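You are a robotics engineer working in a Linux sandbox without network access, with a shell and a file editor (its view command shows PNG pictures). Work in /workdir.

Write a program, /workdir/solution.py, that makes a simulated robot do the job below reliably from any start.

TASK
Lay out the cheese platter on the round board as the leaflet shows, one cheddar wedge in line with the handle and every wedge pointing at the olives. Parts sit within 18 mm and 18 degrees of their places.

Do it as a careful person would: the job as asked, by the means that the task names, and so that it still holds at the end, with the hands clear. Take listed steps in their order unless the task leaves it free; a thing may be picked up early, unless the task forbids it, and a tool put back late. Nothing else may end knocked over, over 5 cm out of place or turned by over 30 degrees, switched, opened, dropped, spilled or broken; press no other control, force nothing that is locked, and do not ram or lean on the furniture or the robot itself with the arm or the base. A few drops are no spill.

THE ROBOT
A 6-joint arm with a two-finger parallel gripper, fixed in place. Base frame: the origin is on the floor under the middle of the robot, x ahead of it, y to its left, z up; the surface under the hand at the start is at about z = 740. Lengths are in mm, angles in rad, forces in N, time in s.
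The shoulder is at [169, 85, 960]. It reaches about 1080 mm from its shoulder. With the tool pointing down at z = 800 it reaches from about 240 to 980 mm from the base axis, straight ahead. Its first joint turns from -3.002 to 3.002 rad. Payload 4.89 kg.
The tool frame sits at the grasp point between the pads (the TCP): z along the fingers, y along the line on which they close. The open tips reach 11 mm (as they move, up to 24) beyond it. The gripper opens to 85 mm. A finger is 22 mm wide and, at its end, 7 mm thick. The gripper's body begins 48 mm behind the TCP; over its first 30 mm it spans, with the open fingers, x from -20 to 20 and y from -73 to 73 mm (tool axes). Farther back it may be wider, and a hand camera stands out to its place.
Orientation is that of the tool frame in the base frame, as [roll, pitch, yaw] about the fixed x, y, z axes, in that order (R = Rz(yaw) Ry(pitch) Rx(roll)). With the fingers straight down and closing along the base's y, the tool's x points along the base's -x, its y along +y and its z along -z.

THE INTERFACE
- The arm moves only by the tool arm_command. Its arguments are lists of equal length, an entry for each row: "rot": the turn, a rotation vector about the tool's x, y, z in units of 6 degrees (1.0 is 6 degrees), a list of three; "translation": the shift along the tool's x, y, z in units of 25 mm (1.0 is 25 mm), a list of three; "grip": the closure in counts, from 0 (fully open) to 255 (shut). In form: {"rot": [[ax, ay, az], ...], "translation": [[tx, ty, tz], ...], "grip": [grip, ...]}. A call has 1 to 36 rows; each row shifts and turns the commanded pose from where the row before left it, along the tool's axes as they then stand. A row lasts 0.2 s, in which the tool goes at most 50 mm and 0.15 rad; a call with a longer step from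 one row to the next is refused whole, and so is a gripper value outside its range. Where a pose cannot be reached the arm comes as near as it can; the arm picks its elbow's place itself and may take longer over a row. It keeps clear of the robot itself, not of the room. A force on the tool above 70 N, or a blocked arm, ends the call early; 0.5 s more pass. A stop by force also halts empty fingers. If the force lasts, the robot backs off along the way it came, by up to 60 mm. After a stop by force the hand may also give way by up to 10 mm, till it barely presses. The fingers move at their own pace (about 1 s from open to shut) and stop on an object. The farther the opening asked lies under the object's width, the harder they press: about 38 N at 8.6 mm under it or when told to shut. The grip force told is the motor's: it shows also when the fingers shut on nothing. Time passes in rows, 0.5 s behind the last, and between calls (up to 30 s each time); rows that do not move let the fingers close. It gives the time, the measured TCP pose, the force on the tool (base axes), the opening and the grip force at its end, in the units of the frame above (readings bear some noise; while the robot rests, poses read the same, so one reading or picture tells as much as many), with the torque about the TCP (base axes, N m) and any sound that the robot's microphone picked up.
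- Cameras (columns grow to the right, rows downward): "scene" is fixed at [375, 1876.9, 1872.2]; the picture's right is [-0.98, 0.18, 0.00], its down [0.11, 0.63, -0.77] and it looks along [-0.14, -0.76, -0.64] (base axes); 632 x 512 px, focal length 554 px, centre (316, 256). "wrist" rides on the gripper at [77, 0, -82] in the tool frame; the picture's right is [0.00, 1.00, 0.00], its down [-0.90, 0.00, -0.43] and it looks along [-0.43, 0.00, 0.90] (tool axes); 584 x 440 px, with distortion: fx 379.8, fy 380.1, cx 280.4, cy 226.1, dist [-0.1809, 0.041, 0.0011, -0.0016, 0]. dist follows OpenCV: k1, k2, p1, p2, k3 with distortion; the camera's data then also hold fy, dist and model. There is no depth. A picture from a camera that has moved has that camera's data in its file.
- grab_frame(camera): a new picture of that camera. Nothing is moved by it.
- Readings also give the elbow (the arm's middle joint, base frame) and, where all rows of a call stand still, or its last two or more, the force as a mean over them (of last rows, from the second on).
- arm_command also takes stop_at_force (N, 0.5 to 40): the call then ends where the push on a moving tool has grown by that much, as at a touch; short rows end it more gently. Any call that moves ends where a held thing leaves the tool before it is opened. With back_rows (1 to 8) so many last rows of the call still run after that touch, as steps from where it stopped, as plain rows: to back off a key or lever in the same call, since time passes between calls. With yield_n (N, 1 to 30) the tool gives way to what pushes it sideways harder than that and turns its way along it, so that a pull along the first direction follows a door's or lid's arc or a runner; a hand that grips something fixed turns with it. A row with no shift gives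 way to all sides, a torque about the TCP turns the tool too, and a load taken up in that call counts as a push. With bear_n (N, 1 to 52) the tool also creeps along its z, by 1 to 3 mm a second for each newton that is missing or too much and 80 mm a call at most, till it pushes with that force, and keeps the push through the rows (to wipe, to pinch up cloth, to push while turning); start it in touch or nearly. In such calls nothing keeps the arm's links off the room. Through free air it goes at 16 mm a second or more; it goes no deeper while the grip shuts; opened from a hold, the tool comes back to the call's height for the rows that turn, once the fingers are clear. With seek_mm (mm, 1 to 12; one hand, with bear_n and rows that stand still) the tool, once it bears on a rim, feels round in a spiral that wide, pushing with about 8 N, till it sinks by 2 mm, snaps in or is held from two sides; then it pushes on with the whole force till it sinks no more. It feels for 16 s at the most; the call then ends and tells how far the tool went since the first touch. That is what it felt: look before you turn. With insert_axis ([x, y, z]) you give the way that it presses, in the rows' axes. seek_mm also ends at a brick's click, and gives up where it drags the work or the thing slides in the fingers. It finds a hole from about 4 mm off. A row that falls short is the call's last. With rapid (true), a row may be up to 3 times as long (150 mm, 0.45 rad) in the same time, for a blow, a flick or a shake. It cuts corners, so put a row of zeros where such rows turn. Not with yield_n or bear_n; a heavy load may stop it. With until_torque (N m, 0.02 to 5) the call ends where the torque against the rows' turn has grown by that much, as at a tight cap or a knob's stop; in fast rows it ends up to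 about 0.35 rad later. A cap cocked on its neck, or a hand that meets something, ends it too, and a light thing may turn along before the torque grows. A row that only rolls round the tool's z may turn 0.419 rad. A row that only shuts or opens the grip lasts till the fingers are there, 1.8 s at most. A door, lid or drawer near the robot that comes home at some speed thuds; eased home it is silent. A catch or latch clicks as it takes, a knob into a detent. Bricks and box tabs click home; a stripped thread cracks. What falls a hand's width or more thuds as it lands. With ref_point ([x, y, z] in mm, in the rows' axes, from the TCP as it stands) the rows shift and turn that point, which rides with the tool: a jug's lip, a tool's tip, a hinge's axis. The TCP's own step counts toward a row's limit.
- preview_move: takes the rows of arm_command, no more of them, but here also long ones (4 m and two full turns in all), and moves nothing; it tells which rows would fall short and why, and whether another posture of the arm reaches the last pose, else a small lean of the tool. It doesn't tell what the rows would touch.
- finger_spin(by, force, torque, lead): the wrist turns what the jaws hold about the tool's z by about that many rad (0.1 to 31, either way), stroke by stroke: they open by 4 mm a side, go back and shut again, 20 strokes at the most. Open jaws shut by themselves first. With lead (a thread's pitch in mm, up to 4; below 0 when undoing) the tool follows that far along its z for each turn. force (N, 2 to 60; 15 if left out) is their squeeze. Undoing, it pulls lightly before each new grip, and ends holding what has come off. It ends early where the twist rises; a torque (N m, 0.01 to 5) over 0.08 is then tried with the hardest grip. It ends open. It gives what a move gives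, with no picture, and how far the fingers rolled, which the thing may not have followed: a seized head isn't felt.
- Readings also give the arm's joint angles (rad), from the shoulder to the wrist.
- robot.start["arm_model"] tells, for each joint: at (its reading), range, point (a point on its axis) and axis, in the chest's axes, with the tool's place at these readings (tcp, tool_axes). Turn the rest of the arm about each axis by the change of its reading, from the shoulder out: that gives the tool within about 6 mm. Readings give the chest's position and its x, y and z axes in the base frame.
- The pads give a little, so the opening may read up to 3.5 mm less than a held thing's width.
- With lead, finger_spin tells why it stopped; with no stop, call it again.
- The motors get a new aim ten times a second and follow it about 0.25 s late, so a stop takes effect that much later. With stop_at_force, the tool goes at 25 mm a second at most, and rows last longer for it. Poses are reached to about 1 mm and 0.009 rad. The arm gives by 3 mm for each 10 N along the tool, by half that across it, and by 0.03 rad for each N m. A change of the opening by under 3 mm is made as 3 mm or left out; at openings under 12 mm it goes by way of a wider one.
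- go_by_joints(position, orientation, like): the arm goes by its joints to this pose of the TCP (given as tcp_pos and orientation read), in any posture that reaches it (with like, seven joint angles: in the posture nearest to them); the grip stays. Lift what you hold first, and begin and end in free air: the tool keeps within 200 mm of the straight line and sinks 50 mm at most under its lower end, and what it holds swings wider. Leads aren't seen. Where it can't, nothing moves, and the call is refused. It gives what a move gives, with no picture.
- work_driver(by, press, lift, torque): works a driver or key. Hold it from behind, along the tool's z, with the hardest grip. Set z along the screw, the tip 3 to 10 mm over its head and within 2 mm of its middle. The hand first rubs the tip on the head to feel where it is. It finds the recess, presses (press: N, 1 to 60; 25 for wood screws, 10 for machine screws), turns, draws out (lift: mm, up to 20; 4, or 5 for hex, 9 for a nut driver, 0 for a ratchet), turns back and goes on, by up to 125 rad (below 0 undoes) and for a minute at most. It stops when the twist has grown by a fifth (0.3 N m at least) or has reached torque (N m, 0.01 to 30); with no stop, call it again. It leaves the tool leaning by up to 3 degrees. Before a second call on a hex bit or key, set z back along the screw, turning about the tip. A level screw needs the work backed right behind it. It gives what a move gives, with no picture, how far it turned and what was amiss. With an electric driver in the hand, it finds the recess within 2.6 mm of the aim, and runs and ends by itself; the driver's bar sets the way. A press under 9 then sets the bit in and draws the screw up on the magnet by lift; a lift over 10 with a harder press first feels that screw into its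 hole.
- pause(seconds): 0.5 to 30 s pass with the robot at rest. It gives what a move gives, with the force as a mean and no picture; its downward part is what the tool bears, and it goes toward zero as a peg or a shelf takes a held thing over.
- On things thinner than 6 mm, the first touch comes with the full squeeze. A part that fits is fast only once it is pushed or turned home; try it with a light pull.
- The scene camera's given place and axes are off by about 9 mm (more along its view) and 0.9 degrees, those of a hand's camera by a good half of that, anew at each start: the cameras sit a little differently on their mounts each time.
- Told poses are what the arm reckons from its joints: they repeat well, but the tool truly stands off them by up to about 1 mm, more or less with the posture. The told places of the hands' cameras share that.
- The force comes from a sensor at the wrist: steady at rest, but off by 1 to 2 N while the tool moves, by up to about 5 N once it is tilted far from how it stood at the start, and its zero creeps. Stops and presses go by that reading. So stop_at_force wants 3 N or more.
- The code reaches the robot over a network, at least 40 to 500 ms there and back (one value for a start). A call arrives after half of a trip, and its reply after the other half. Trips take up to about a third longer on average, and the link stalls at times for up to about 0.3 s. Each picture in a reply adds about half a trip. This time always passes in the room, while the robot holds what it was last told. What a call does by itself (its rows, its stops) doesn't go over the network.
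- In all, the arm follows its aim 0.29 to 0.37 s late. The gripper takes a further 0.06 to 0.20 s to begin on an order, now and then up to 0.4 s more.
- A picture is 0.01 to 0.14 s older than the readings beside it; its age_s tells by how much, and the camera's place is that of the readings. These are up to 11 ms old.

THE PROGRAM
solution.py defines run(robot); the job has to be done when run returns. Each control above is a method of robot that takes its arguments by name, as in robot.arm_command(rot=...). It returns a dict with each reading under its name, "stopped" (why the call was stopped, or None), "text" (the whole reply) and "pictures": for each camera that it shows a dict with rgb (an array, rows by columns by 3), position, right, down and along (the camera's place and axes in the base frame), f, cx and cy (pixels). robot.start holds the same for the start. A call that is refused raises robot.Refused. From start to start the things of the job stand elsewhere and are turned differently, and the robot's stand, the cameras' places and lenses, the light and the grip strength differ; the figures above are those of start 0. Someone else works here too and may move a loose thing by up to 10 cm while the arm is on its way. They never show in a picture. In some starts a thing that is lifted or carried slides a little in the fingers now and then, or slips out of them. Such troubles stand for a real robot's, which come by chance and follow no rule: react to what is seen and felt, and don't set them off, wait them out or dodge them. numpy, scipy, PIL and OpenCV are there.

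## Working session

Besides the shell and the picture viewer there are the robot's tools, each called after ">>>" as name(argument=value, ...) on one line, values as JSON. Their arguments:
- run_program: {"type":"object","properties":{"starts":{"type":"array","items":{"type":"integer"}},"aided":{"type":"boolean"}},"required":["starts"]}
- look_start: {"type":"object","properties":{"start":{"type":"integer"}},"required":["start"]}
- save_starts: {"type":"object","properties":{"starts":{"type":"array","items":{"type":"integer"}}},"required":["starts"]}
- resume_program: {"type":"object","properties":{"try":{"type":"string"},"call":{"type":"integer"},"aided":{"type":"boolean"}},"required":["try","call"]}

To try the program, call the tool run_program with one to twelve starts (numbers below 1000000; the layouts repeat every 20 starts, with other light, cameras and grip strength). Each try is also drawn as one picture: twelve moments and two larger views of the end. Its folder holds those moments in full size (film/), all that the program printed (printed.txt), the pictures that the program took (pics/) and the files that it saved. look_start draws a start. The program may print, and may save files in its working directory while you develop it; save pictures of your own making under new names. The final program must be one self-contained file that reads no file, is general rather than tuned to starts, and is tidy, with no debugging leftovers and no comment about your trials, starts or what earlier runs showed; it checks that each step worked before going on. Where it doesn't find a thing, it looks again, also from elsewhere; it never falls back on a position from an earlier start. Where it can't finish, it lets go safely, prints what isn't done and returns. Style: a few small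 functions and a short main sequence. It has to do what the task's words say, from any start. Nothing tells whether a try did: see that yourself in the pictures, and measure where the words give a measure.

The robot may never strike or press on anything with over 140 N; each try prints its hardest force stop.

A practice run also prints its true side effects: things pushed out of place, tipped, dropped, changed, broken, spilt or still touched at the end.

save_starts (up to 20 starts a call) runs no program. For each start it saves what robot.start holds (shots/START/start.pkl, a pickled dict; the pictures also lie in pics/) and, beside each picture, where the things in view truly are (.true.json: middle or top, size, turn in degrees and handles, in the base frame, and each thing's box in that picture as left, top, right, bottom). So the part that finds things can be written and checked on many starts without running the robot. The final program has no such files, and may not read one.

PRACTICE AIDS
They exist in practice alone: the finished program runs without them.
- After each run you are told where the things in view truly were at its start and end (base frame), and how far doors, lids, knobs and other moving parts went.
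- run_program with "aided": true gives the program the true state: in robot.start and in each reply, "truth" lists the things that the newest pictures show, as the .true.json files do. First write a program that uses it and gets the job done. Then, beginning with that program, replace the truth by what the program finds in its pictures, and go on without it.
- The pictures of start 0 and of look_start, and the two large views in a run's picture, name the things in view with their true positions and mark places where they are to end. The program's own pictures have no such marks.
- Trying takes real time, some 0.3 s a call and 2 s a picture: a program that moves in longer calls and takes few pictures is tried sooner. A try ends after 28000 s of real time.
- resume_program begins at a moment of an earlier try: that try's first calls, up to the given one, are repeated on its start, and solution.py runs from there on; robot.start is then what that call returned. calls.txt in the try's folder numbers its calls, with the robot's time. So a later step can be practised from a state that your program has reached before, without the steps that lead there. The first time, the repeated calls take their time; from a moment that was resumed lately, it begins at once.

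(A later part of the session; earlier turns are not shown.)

>>> run_program(starts=[29,24,23,33,37,38,39,49], aided=true)

```text
start 29: the program ran to its end; ended at 1838 s after 567 calls; force stops 0; side effects: none; picture: runs/020_start29/film.png
truly, at the start (base frame, mm): round board middle [629.0, -134.0, 748.0], turned -135.0 degrees; small olive bowl middle [444.0, -400.0, 761.0], turned -130.0 degrees; thick cheddar wedge middle [956.0, 126.0, 754.0], turned -35.0 degrees; thick brie wedge middle [876.0, 183.0, 755.0], turned -32.0 degrees; cranberry cheese bar middle [798.0, 238.0, 753.0], turned -120.0 degrees; ham roll middle [326.0, -202.0, 753.0], turned -133.0 degrees; honey pot middle [445.0, -304.0, 758.0], turned -130.0 degrees; salami rose middle [382.0, -250.0, 756.0], turned -130.0 degrees; thick cheddar wedge middle [913.0, 66.0, 754.0], turned -31.0 degrees; thick brie wedge middle [833.0, 123.0, 755.0], turned -35.0 degrees; cranberry cheese bar middle [755.0, 178.0, 753.0], turned -124.0 degrees; ham roll middle [278.0, -259.0, 753.0], turned -130.0 degrees; almond pot middle [388.0, -353.0, 758.0], turned -130.0 degrees; salami rose middle [334.0, -307.0, 756.0], turned -80.0 degrees; thick cheddar wedge middle [870.0, 6.0, 754.0], turned -27.0 degrees; thick brie wedge middle [790.0, 63.0, 755.0], turned -38.0 degrees
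truly, at the end (base frame, mm): round board middle [649.0, -97.0, 748.0], turned -129.0 degrees; small olive bowl middle [627.0, -78.0, 773.0], turned -98.0 degrees; thick cheddar wedge middle [551.0, -106.0, 766.0], turned -159.0 degrees; thick brie wedge middle [566.0, -27.0, 767.0], turned 141.0 degrees; cranberry cheese bar middle [495.0, -127.0, 765.0], turned -159.0 degrees; ham roll middle [603.0, -218.0, 765.0], turned -99.0 degrees; honey pot middle [748.0, -98.0, 770.0], turned -49.0 degrees; salami rose middle [503.0, -57.0, 768.0], turned -156.0 degrees; thick cheddar wedge middle [635.0, 1.0, 766.0], turned 85.0 degrees; thick brie wedge middle [613.0, -154.0, 767.0], turned -99.0 degrees; cranberry cheese bar middle [734.0, -166.0, 765.0], turned -39.0 degrees; ham roll middle [517.0, 11.0, 765.0], turned -39.0 degrees; almond pot middle [705.0, -281.0, 758.0], turned 88.0 degrees; salami rose middle [670.0, -194.0, 768.0], turned -14.0 degrees; thick cheddar wedge middle [686.0, -127.0, 766.0], turned -39.0 degrees; thick brie wedge middle [698.0, -50.0, 767.0], turned 21.0 degrees
Not in place: almonds, cranberries, rose
 156.5 #22 CARRY False [420.6 261.   21.3] 21.6 0.0
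 163.5 #23 CHECK oli1 che2 bri3 hon1 alm1 cra1 ros3 bar3 ham3 worst ('cheddar', 3.4)
 355.5 #41 CARRY False [-146.4 -261.    22.6] 41.6 0.0
 362.3 #42 CHECK oli1 che3 bri3 hon1 alm0 cra1 ros3 bar3 ham3 worst ('cheddar', 3.1)
 765.9 #86 CARRY False [-171.8 -214.8   21.9] 42.0 0.1
 773.4 #87 CHECK oli1 che3 bri3 hon1 alm0 cra0 ros3 bar3 ham3 worst ('cheddar', 3.4) 25 events
time 1837.2 cpu 519 pics 201 worst [('cheddar', 5.4), ('brie', 2.8), ('ham', 2.4)]

start 24: the program ran to its end; ended at 1097 s after 536 calls; force stops 0; side effects: none; picture: runs/020_start24/film.png
truly, at the start (base frame, mm): round board middle [629.0, -205.0, 748.0], turned -135.0 degrees; small olive bowl middle [460.0, -481.0, 761.0], turned -133.0 degrees; thick cheddar wedge middle [948.0, 51.0, 754.0], turned -41.0 degrees; thick brie wedge middle [874.0, 116.0, 755.0], turned -38.0 degrees; cranberry cheese bar middle [803.0, 178.0, 753.0], turned -126.0 degrees; ham roll middle [353.0, -277.0, 753.0], turned -136.0 degrees; honey pot middle [467.0, -385.0, 758.0], turned -133.0 degrees; salami rose middle [407.0, -328.0, 756.0], turned -133.0 degrees; thick cheddar wedge middle [899.0, -5.0, 754.0], turned -37.0 degrees; thick brie wedge middle [826.0, 60.0, 755.0], turned -41.0 degrees; cranberry cheese bar middle [754.0, 122.0, 753.0], turned -130.0 degrees; ham roll middle [302.0, -331.0, 753.0], turned -133.0 degrees; almond pot middle [407.0, -430.0, 758.0], turned -133.0 degrees; salami rose middle [356.0, -382.0, 756.0], turned -83.0 degrees; thick cheddar wedge middle [851.0, -60.0, 754.0], turned -33.0 degrees; thick brie wedge middle [777.0, 4.0, 755.0], turned -44.0 degrees
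truly, at the end (base frame, mm): round board middle [629.0, -205.0, 748.0], turned -135.0 degrees; small olive bowl middle [609.0, -184.0, 773.0], turned -119.0 degrees; thick cheddar wedge middle [532.0, -206.0, 766.0], turned -166.0 degrees; thick brie wedge middle [681.0, -157.0, 766.0], turned 17.0 degrees; cranberry cheese bar middle [473.0, -221.0, 765.0], turned -164.0 degrees; ham roll middle [512.0, -86.0, 765.0], turned -44.0 degrees; honey pot middle [467.0, -385.0, 758.0], turned -133.0 degrees; salami rose middle [488.0, -152.0, 768.0], turned -103.0 degrees; thick cheddar wedge middle [630.0, -110.0, 766.0], turned 75.0 degrees; thick brie wedge middle [695.0, -183.0, 767.0], turned 16.0 degrees; cranberry cheese bar middle [708.0, -282.0, 765.0], turned 135.0 degrees; ham roll middle [573.0, -322.0, 765.0], turned -105.0 degrees; almond pot middle [577.0, -64.0, 770.0], turned -58.0 degrees; salami rose middle [641.0, -304.0, 768.0], turned -9.0 degrees; thick cheddar wedge middle [664.0, -239.0, 766.0], turned -45.0 degrees; thick brie wedge middle [745.0, -67.0, 751.0], turned -20.0 degrees
Not in place: brie, brie, brie, honey
  50.9 #13 TRUTH moved small olive bowl [460.0, -481.0, 761.0] [434.0, -494.0, 761.0] -134.0 0
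  50.9 #13 LOST at hover olives [ 462.7 -479.9    0. ]
  55.5 #14 CHECK oli0 che3 bri3 hon1 alm1 cra1 ros3 bar3 ham3 worst None
  86.6 #18 CARRY False [-173.7 -310.4   21.9] 50.8 0.0
 207.3 #32 CARRY False [298.7  35.   22.6] 21.6 0.1
 260.5 #38 CARRY False [41.1 73.7 23.2] 23.5 0.0 123 events
time 1097.1 cpu 272 pics 165 worst [('bar', 114.4), ('brie', 22.7), ('cheddar', 2.7)]

start 23: the program ran to its end; ended at 730 s after 326 calls; force stops 0; side effects: none; picture: runs/020_start23/film.png
truly, at the start (base frame, mm): round board middle [770.0, -205.0, 748.0], turned -135.0 degrees; small olive bowl middle [585.0, -491.0, 761.0], turned -133.0 degrees; thick cheddar wedge middle [1085.0, 58.0, 754.0], turned -43.0 degrees; thick brie wedge middle [1013.0, 124.0, 755.0], turned -40.0 degrees; cranberry cheese bar middle [943.0, 189.0, 753.0], turned -128.0 degrees; ham roll middle [475.0, -289.0, 753.0], turned -136.0 degrees; honey pot middle [590.0, -395.0, 758.0], turned -133.0 degrees; salami rose middle [529.0, -339.0, 756.0], turned -133.0 degrees; thick cheddar wedge middle [1035.0, 3.0, 754.0], turned -39.0 degrees; thick brie wedge middle [963.0, 70.0, 755.0], turned -43.0 degrees; cranberry cheese bar middle [893.0, 134.0, 753.0], turned -132.0 degrees; ham roll middle [425.0, -343.0, 753.0], turned -133.0 degrees; almond pot middle [531.0, -441.0, 758.0], turned -133.0 degrees; salami rose middle [479.0, -393.0, 756.0], turned -83.0 degrees; thick cheddar wedge middle [985.0, -51.0, 754.0], turned -35.0 degrees; thick brie wedge middle [913.0, 15.0, 755.0], turned -46.0 degrees
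truly, at the end (base frame, mm): round board middle [770.0, -205.0, 748.0], turned -135.0 degrees; small olive bowl middle [752.0, -184.0, 773.0], turned -106.0 degrees; thick cheddar wedge middle [770.0, -109.0, 766.0], turned 73.0 degrees; thick brie wedge middle [696.0, -127.0, 767.0], turned 136.0 degrees; cranberry cheese bar middle [851.0, -281.0, 765.0], turned -45.0 degrees; ham roll middle [654.0, -86.0, 765.0], turned -45.0 degrees; honey pot middle [871.0, -216.0, 770.0], turned -134.0 degrees; salami rose middle [631.0, -151.0, 768.0], turned -177.0 degrees; thick cheddar wedge middle [806.0, -238.0, 766.0], turned -44.0 degrees; thick brie wedge middle [730.0, -258.0, 767.0], turned -105.0 degrees; cranberry cheese bar middle [616.0, -218.0, 765.0], turned -165.0 degrees; ham roll middle [715.0, -320.0, 765.0], turned -105.0 degrees; almond pot middle [720.0, -62.0, 770.0], turned -42.0 degrees; salami rose middle [783.0, -304.0, 768.0], turned -17.0 degrees; thick cheddar wedge middle [676.0, -201.0, 766.0], turned -165.0 degrees; thick brie wedge middle [825.0, -162.0, 767.0], turned 16.0 degrees
The platter is laid out.
  92.4 #16 CARRY False [179.3 188.6  22.1] 22.1 0.0
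  98.7 #17 CHECK oli1 che2 bri3 hon1 alm1 cra1 ros3 bar3 ham3 worst ('olives', 2.1)
 109.7 #19 TRUTH moved thick cheddar wedge [1035.0, 3.0, 754.0] [996.0, -2.0, 754.0] -38.0 0
 109.7 #19 LOST at hover cheddar [1035.8    4.1    5.6]
 115.7 #20 CHECK oli1 che1 bri3 hon1 alm1 cra1 ros3 bar3 ham3 worst ('olives', 2.2)
 151.4 #23 CHECK oli1 che1 bri3 hon1 alm1 cra1 ros3 bar3 ham3 worst ('cheddar', 9.1) 6 events
time 729.5 cpu 109 pics 78 worst [('ham', 4.1), ('bar', 3.2), ('brie', 3.0)]

start 33: the program ran to its end; ended at 631 s after 301 calls; force stops 0; side effects: none; picture: runs/020_start33/film.png
truly, at the start (base frame, mm): round board middle [594.0, -169.0, 748.0], turned -135.0 degrees; small olive bowl middle [398.0, -448.0, 761.0], turned -133.0 degrees; thick cheddar wedge middle [915.0, 92.0, 754.0], turned -42.0 degrees; thick brie wedge middle [842.0, 158.0, 755.0], turned -39.0 degrees; cranberry cheese bar middle [772.0, 222.0, 753.0], turned -127.0 degrees; ham roll middle [290.0, -244.0, 753.0], turned -136.0 degrees; honey pot middle [404.0, -352.0, 758.0], turned -133.0 degrees; salami rose middle [344.0, -295.0, 756.0], turned -133.0 degrees; thick cheddar wedge middle [865.0, 37.0, 754.0], turned -38.0 degrees; thick brie wedge middle [792.0, 103.0, 755.0], turned -42.0 degrees; cranberry cheese bar middle [722.0, 167.0, 753.0], turned -131.0 degrees; ham roll middle [239.0, -298.0, 753.0], turned -133.0 degrees; almond pot middle [345.0, -398.0, 758.0], turned -133.0 degrees; salami rose middle [293.0, -349.0, 756.0], turned -83.0 degrees; thick cheddar wedge middle [815.0, -18.0, 754.0], turned -34.0 degrees; thick brie wedge middle [743.0, 48.0, 755.0], turned -45.0 degrees
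truly, at the end (base frame, mm): round board middle [594.0, -169.0, 748.0], turned -135.0 degrees; small olive bowl middle [571.0, -150.0, 773.0], turned -103.0 degrees; thick cheddar wedge middle [497.0, -170.0, 766.0], turned -165.0 degrees; thick brie wedge middle [518.0, -95.0, 767.0], turned 135.0 degrees; cranberry cheese bar middle [671.0, -248.0, 765.0], turned -45.0 degrees; ham roll middle [471.0, -50.0, 765.0], turned -45.0 degrees; honey pot middle [693.0, -180.0, 770.0], turned -148.0 degrees; salami rose middle [452.0, -117.0, 768.0], turned -180.0 degrees; thick cheddar wedge middle [591.0, -75.0, 766.0], turned 74.0 degrees; thick brie wedge middle [551.0, -228.0, 767.0], turned -105.0 degrees; cranberry cheese bar middle [436.0, -186.0, 765.0], turned -165.0 degrees; ham roll middle [537.0, -284.0, 765.0], turned -105.0 degrees; almond pot middle [539.0, -30.0, 770.0], turned -42.0 degrees; salami rose middle [603.0, -269.0, 768.0], turned -10.0 degrees; thick cheddar wedge middle [628.0, -205.0, 766.0], turned -46.0 degrees; thick brie wedge middle [647.0, -130.0, 767.0], turned 15.0 degrees
The platter is laid out.
 308.6 #39 LOST at hover cranberries [ 301.5 -461.2    0. ]
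 312.9 #40 CHECK oli1 che3 bri3 hon1 alm1 cra0 ros3 bar3 ham3 worst ('brie', 5.0)
 352.6 #45 CHECK oli1 che3 bri3 hon1 alm1 cra1 ros3 bar2 ham3 worst ('brie', 5.1) 3 events
time 630.9 cpu 99 pics 73 worst [('brie', 5.0), ('ham', 4.0), ('rose', 3.7)]

start 37: the program ran to its end; ended at 703 s after 290 calls; force stops 0; side effects: none; picture: runs/020_start37/film.png
truly, at the start (base frame, mm): round board middle [629.0, -205.0, 748.0], turned -135.0 degrees; small olive bowl middle [460.0, -470.0, 761.0], turned -130.0 degrees; thick cheddar wedge middle [946.0, 63.0, 754.0], turned -37.0 degrees; thick brie wedge middle [868.0, 122.0, 755.0], turned -34.0 degrees; cranberry cheese bar middle [792.0, 178.0, 753.0], turned -122.0 degrees; ham roll middle [341.0, -273.0, 753.0], turned -133.0 degrees; honey pot middle [461.0, -375.0, 758.0], turned -130.0 degrees; salami rose middle [398.0, -321.0, 756.0], turned -130.0 degrees; thick cheddar wedge middle [902.0, 4.0, 754.0], turned -33.0 degrees; thick brie wedge middle [824.0, 62.0, 755.0], turned -37.0 degrees; cranberry cheese bar middle [748.0, 119.0, 753.0], turned -126.0 degrees; ham roll middle [293.0, -330.0, 753.0], turned -130.0 degrees; almond pot middle [404.0, -423.0, 758.0], turned -130.0 degrees; salami rose middle [350.0, -378.0, 756.0], turned -80.0 degrees; thick cheddar wedge middle [858.0, -56.0, 754.0], turned -29.0 degrees; thick brie wedge middle [779.0, 3.0, 755.0], turned -40.0 degrees
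truly, at the end (base frame, mm): round board middle [629.0, -205.0, 748.0], turned -135.0 degrees; small olive bowl middle [608.0, -186.0, 773.0], turned -103.0 degrees; thick cheddar wedge middle [537.0, -205.0, 766.0], turned -165.0 degrees; thick brie wedge middle [556.0, -133.0, 767.0], turned 134.0 degrees; cranberry cheese bar middle [708.0, -285.0, 765.0], turned -45.0 degrees; ham roll middle [510.0, -87.0, 765.0], turned -45.0 degrees; honey pot middle [728.0, -217.0, 770.0], turned -55.0 degrees; salami rose middle [487.0, -153.0, 768.0], turned -86.0 degrees; thick cheddar wedge middle [629.0, -112.0, 766.0], turned 74.0 degrees; thick brie wedge middle [590.0, -259.0, 767.0], turned -105.0 degrees; cranberry cheese bar middle [475.0, -221.0, 765.0], turned -165.0 degrees; ham roll middle [573.0, -321.0, 765.0], turned -105.0 degrees; almond pot middle [574.0, -66.0, 770.0], turned -41.0 degrees; salami rose middle [640.0, -305.0, 768.0], turned -5.0 degrees; thick cheddar wedge middle [663.0, -238.0, 766.0], turned -46.0 degrees; thick brie wedge middle [681.0, -167.0, 767.0], turned 15.0 degrees
The platter is laid out.
 0 events
time 702.2 cpu 98 pics 68 worst [('cheddar', 4.5), ('brie', 3.1), ('almonds', 3.0)]

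start 38: the program ran to its end; ended at 680 s after 292 calls; force stops 0; side effects: none; picture: runs/020_start38/film.png
truly, at the start (base frame, mm): round board middle [700.0, -134.0, 748.0], turned -135.0 degrees; small olive bowl middle [510.0, -429.0, 761.0], turned -140.0 degrees; thick cheddar wedge middle [1012.0, 95.0, 754.0], turned -48.0 degrees; thick brie wedge middle [947.0, 168.0, 755.0], turned -45.0 degrees; cranberry cheese bar middle [884.0, 240.0, 753.0], turned -133.0 degrees; ham roll middle [429.0, -214.0, 753.0], turned -143.0 degrees; honey pot middle [529.0, -335.0, 758.0], turned -140.0 degrees; salami rose middle [476.0, -271.0, 756.0], turned -140.0 degrees; thick cheddar wedge middle [957.0, 46.0, 754.0], turned -44.0 degrees; thick brie wedge middle [892.0, 119.0, 755.0], turned -48.0 degrees; cranberry cheese bar middle [829.0, 190.0, 753.0], turned -137.0 degrees; ham roll middle [372.0, -261.0, 753.0], turned -140.0 degrees; almond pot middle [464.0, -373.0, 758.0], turned -140.0 degrees; salami rose middle [419.0, -318.0, 756.0], turned -90.0 degrees; thick cheddar wedge middle [901.0, -3.0, 754.0], turned -40.0 degrees; thick brie wedge middle [836.0, 70.0, 755.0], turned -51.0 degrees
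truly, at the end (base frame, mm): round board middle [700.0, -134.0, 748.0], turned -135.0 degrees; small olive bowl middle [678.0, -114.0, 773.0], turned -110.0 degrees; thick cheddar wedge middle [600.0, -134.0, 766.0], turned -165.0 degrees; thick brie wedge middle [657.0, -189.0, 767.0], turned -104.0 degrees; cranberry cheese bar middle [543.0, -150.0, 765.0], turned -165.0 degrees; ham roll middle [641.0, -249.0, 765.0], turned 75.0 degrees; honey pot middle [798.0, -146.0, 770.0], turned -140.0 degrees; salami rose middle [710.0, -234.0, 768.0], turned -96.0 degrees; thick cheddar wedge middle [698.0, -38.0, 766.0], turned 75.0 degrees; thick brie wedge middle [621.0, -59.0, 767.0], turned 134.0 degrees; cranberry cheese bar middle [777.0, -212.0, 765.0], turned -45.0 degrees; ham roll middle [578.0, -14.0, 765.0], turned -45.0 degrees; almond pot middle [645.0, 6.0, 770.0], turned -66.0 degrees; salami rose middle [557.0, -82.0, 768.0], turned -135.0 degrees; thick cheddar wedge middle [732.0, -170.0, 766.0], turned -46.0 degrees; thick brie wedge middle [754.0, -93.0, 767.0], turned 14.0 degrees
The platter is laid out.
 0 events
time 679.3 cpu 90 pics 68 worst [('brie', 4.4), ('ham', 3.6), ('cheddar', 3.4)]

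start 39: the program ran to its end; ended at 631 s after 290 calls; force stops 0; side effects: none; picture: runs/020_start39/film.png
truly, at the start (base frame, mm): round board middle [594.0, -169.0, 748.0], turned -135.0 degrees; small olive bowl middle [415.0, -450.0, 761.0], turned -126.0 degrees; thick cheddar wedge middle [933.0, 105.0, 754.0], turned -31.0 degrees; thick brie wedge middle [849.0, 156.0, 755.0], turned -28.0 degrees; cranberry cheese bar middle [767.0, 205.0, 753.0], turned -116.0 degrees; ham roll middle [283.0, -261.0, 753.0], turned -129.0 degrees; honey pot middle [410.0, -354.0, 758.0], turned -126.0 degrees; salami rose middle [343.0, -305.0, 756.0], turned -126.0 degrees; thick cheddar wedge middle [894.0, 42.0, 754.0], turned -27.0 degrees; thick brie wedge middle [811.0, 92.0, 755.0], turned -31.0 degrees; cranberry cheese bar middle [729.0, 142.0, 753.0], turned -120.0 degrees; ham roll middle [240.0, -321.0, 753.0], turned -126.0 degrees; almond pot middle [357.0, -406.0, 758.0], turned -126.0 degrees; salami rose middle [299.0, -365.0, 756.0], turned -76.0 degrees; thick cheddar wedge middle [856.0, -22.0, 754.0], turned -23.0 degrees; thick brie wedge middle [772.0, 29.0, 755.0], turned -34.0 degrees
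truly, at the end (base frame, mm): round board middle [594.0, -169.0, 748.0], turned -135.0 degrees; small olive bowl middle [571.0, -151.0, 773.0], turned -97.0 degrees; thick cheddar wedge middle [498.0, -171.0, 766.0], turned -166.0 degrees; thick brie wedge middle [518.0, -97.0, 767.0], turned 134.0 degrees; cranberry cheese bar middle [672.0, -252.0, 765.0], turned 135.0 degrees; ham roll middle [473.0, -51.0, 765.0], turned -45.0 degrees; honey pot middle [691.0, -184.0, 770.0], turned -51.0 degrees; salami rose middle [454.0, -117.0, 768.0], turned -172.0 degrees; thick cheddar wedge middle [593.0, -76.0, 766.0], turned 74.0 degrees; thick brie wedge middle [552.0, -226.0, 767.0], turned -108.0 degrees; cranberry cheese bar middle [437.0, -187.0, 765.0], turned -165.0 degrees; ham roll middle [536.0, -285.0, 765.0], turned -105.0 degrees; almond pot middle [539.0, -32.0, 770.0], turned -37.0 degrees; salami rose middle [602.0, -272.0, 768.0], turned 13.0 degrees; thick cheddar wedge middle [627.0, -206.0, 766.0], turned -46.0 degrees; thick brie wedge middle [645.0, -132.0, 767.0], turned 13.0 degrees
The platter is laid out.
 0 events
time 630.5 cpu 85 pics 68 worst [('rose', 4.2), ('bar', 3.7), ('cranberries', 3.6)]

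start 49: the program ran to its end; ended at 625 s after 291 calls; force stops 0; side effects: none; picture: runs/020_start49/film.png
truly, at the start (base frame, mm): round board middle [629.0, -134.0, 748.0], turned -135.0 degrees; small olive bowl middle [444.0, -400.0, 761.0], turned -130.0 degrees; thick cheddar wedge middle [956.0, 126.0, 754.0], turned -35.0 degrees; thick brie wedge middle [876.0, 183.0, 755.0], turned -32.0 degrees; cranberry cheese bar middle [798.0, 238.0, 753.0], turned -120.0 degrees; ham roll middle [326.0, -202.0, 753.0], turned -133.0 degrees; honey pot middle [445.0, -304.0, 758.0], turned -130.0 degrees; salami rose middle [382.0, -250.0, 756.0], turned -130.0 degrees; thick cheddar wedge middle [913.0, 66.0, 754.0], turned -31.0 degrees; thick brie wedge middle [833.0, 123.0, 755.0], turned -35.0 degrees; cranberry cheese bar middle [755.0, 178.0, 753.0], turned -124.0 degrees; ham roll middle [278.0, -259.0, 753.0], turned -130.0 degrees; almond pot middle [388.0, -353.0, 758.0], turned -130.0 degrees; salami rose middle [334.0, -307.0, 756.0], turned -80.0 degrees; thick cheddar wedge middle [870.0, 6.0, 754.0], turned -27.0 degrees; thick brie wedge middle [790.0, 63.0, 755.0], turned -38.0 degrees
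truly, at the end (base frame, mm): round board middle [629.0, -134.0, 748.0], turned -135.0 degrees; small olive bowl middle [609.0, -113.0, 773.0], turned -101.0 degrees; thick cheddar wedge middle [532.0, -134.0, 766.0], turned -165.0 degrees; thick brie wedge middle [555.0, -58.0, 767.0], turned 135.0 degrees; cranberry cheese bar middle [472.0, -148.0, 765.0], turned -165.0 degrees; ham roll middle [512.0, -15.0, 765.0], turned -46.0 degrees; honey pot middle [729.0, -146.0, 770.0], turned -55.0 degrees; salami rose middle [489.0, -83.0, 768.0], turned -161.0 degrees; thick cheddar wedge middle [629.0, -38.0, 766.0], turned 75.0 degrees; thick brie wedge middle [589.0, -187.0, 767.0], turned -104.0 degrees; cranberry cheese bar middle [707.0, -211.0, 765.0], turned -44.0 degrees; ham roll middle [572.0, -249.0, 765.0], turned -105.0 degrees; almond pot middle [578.0, 7.0, 770.0], turned -41.0 degrees; salami rose middle [641.0, -233.0, 768.0], turned -20.0 degrees; thick cheddar wedge middle [664.0, -168.0, 766.0], turned -45.0 degrees; thick brie wedge middle [683.0, -93.0, 767.0], turned 15.0 degrees
The platter is laid out.
 0 events
time 624.6 cpu 90 pics 68 worst [('cranberries', 4.2), ('brie', 3.8), ('bar', 2.6)]
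```

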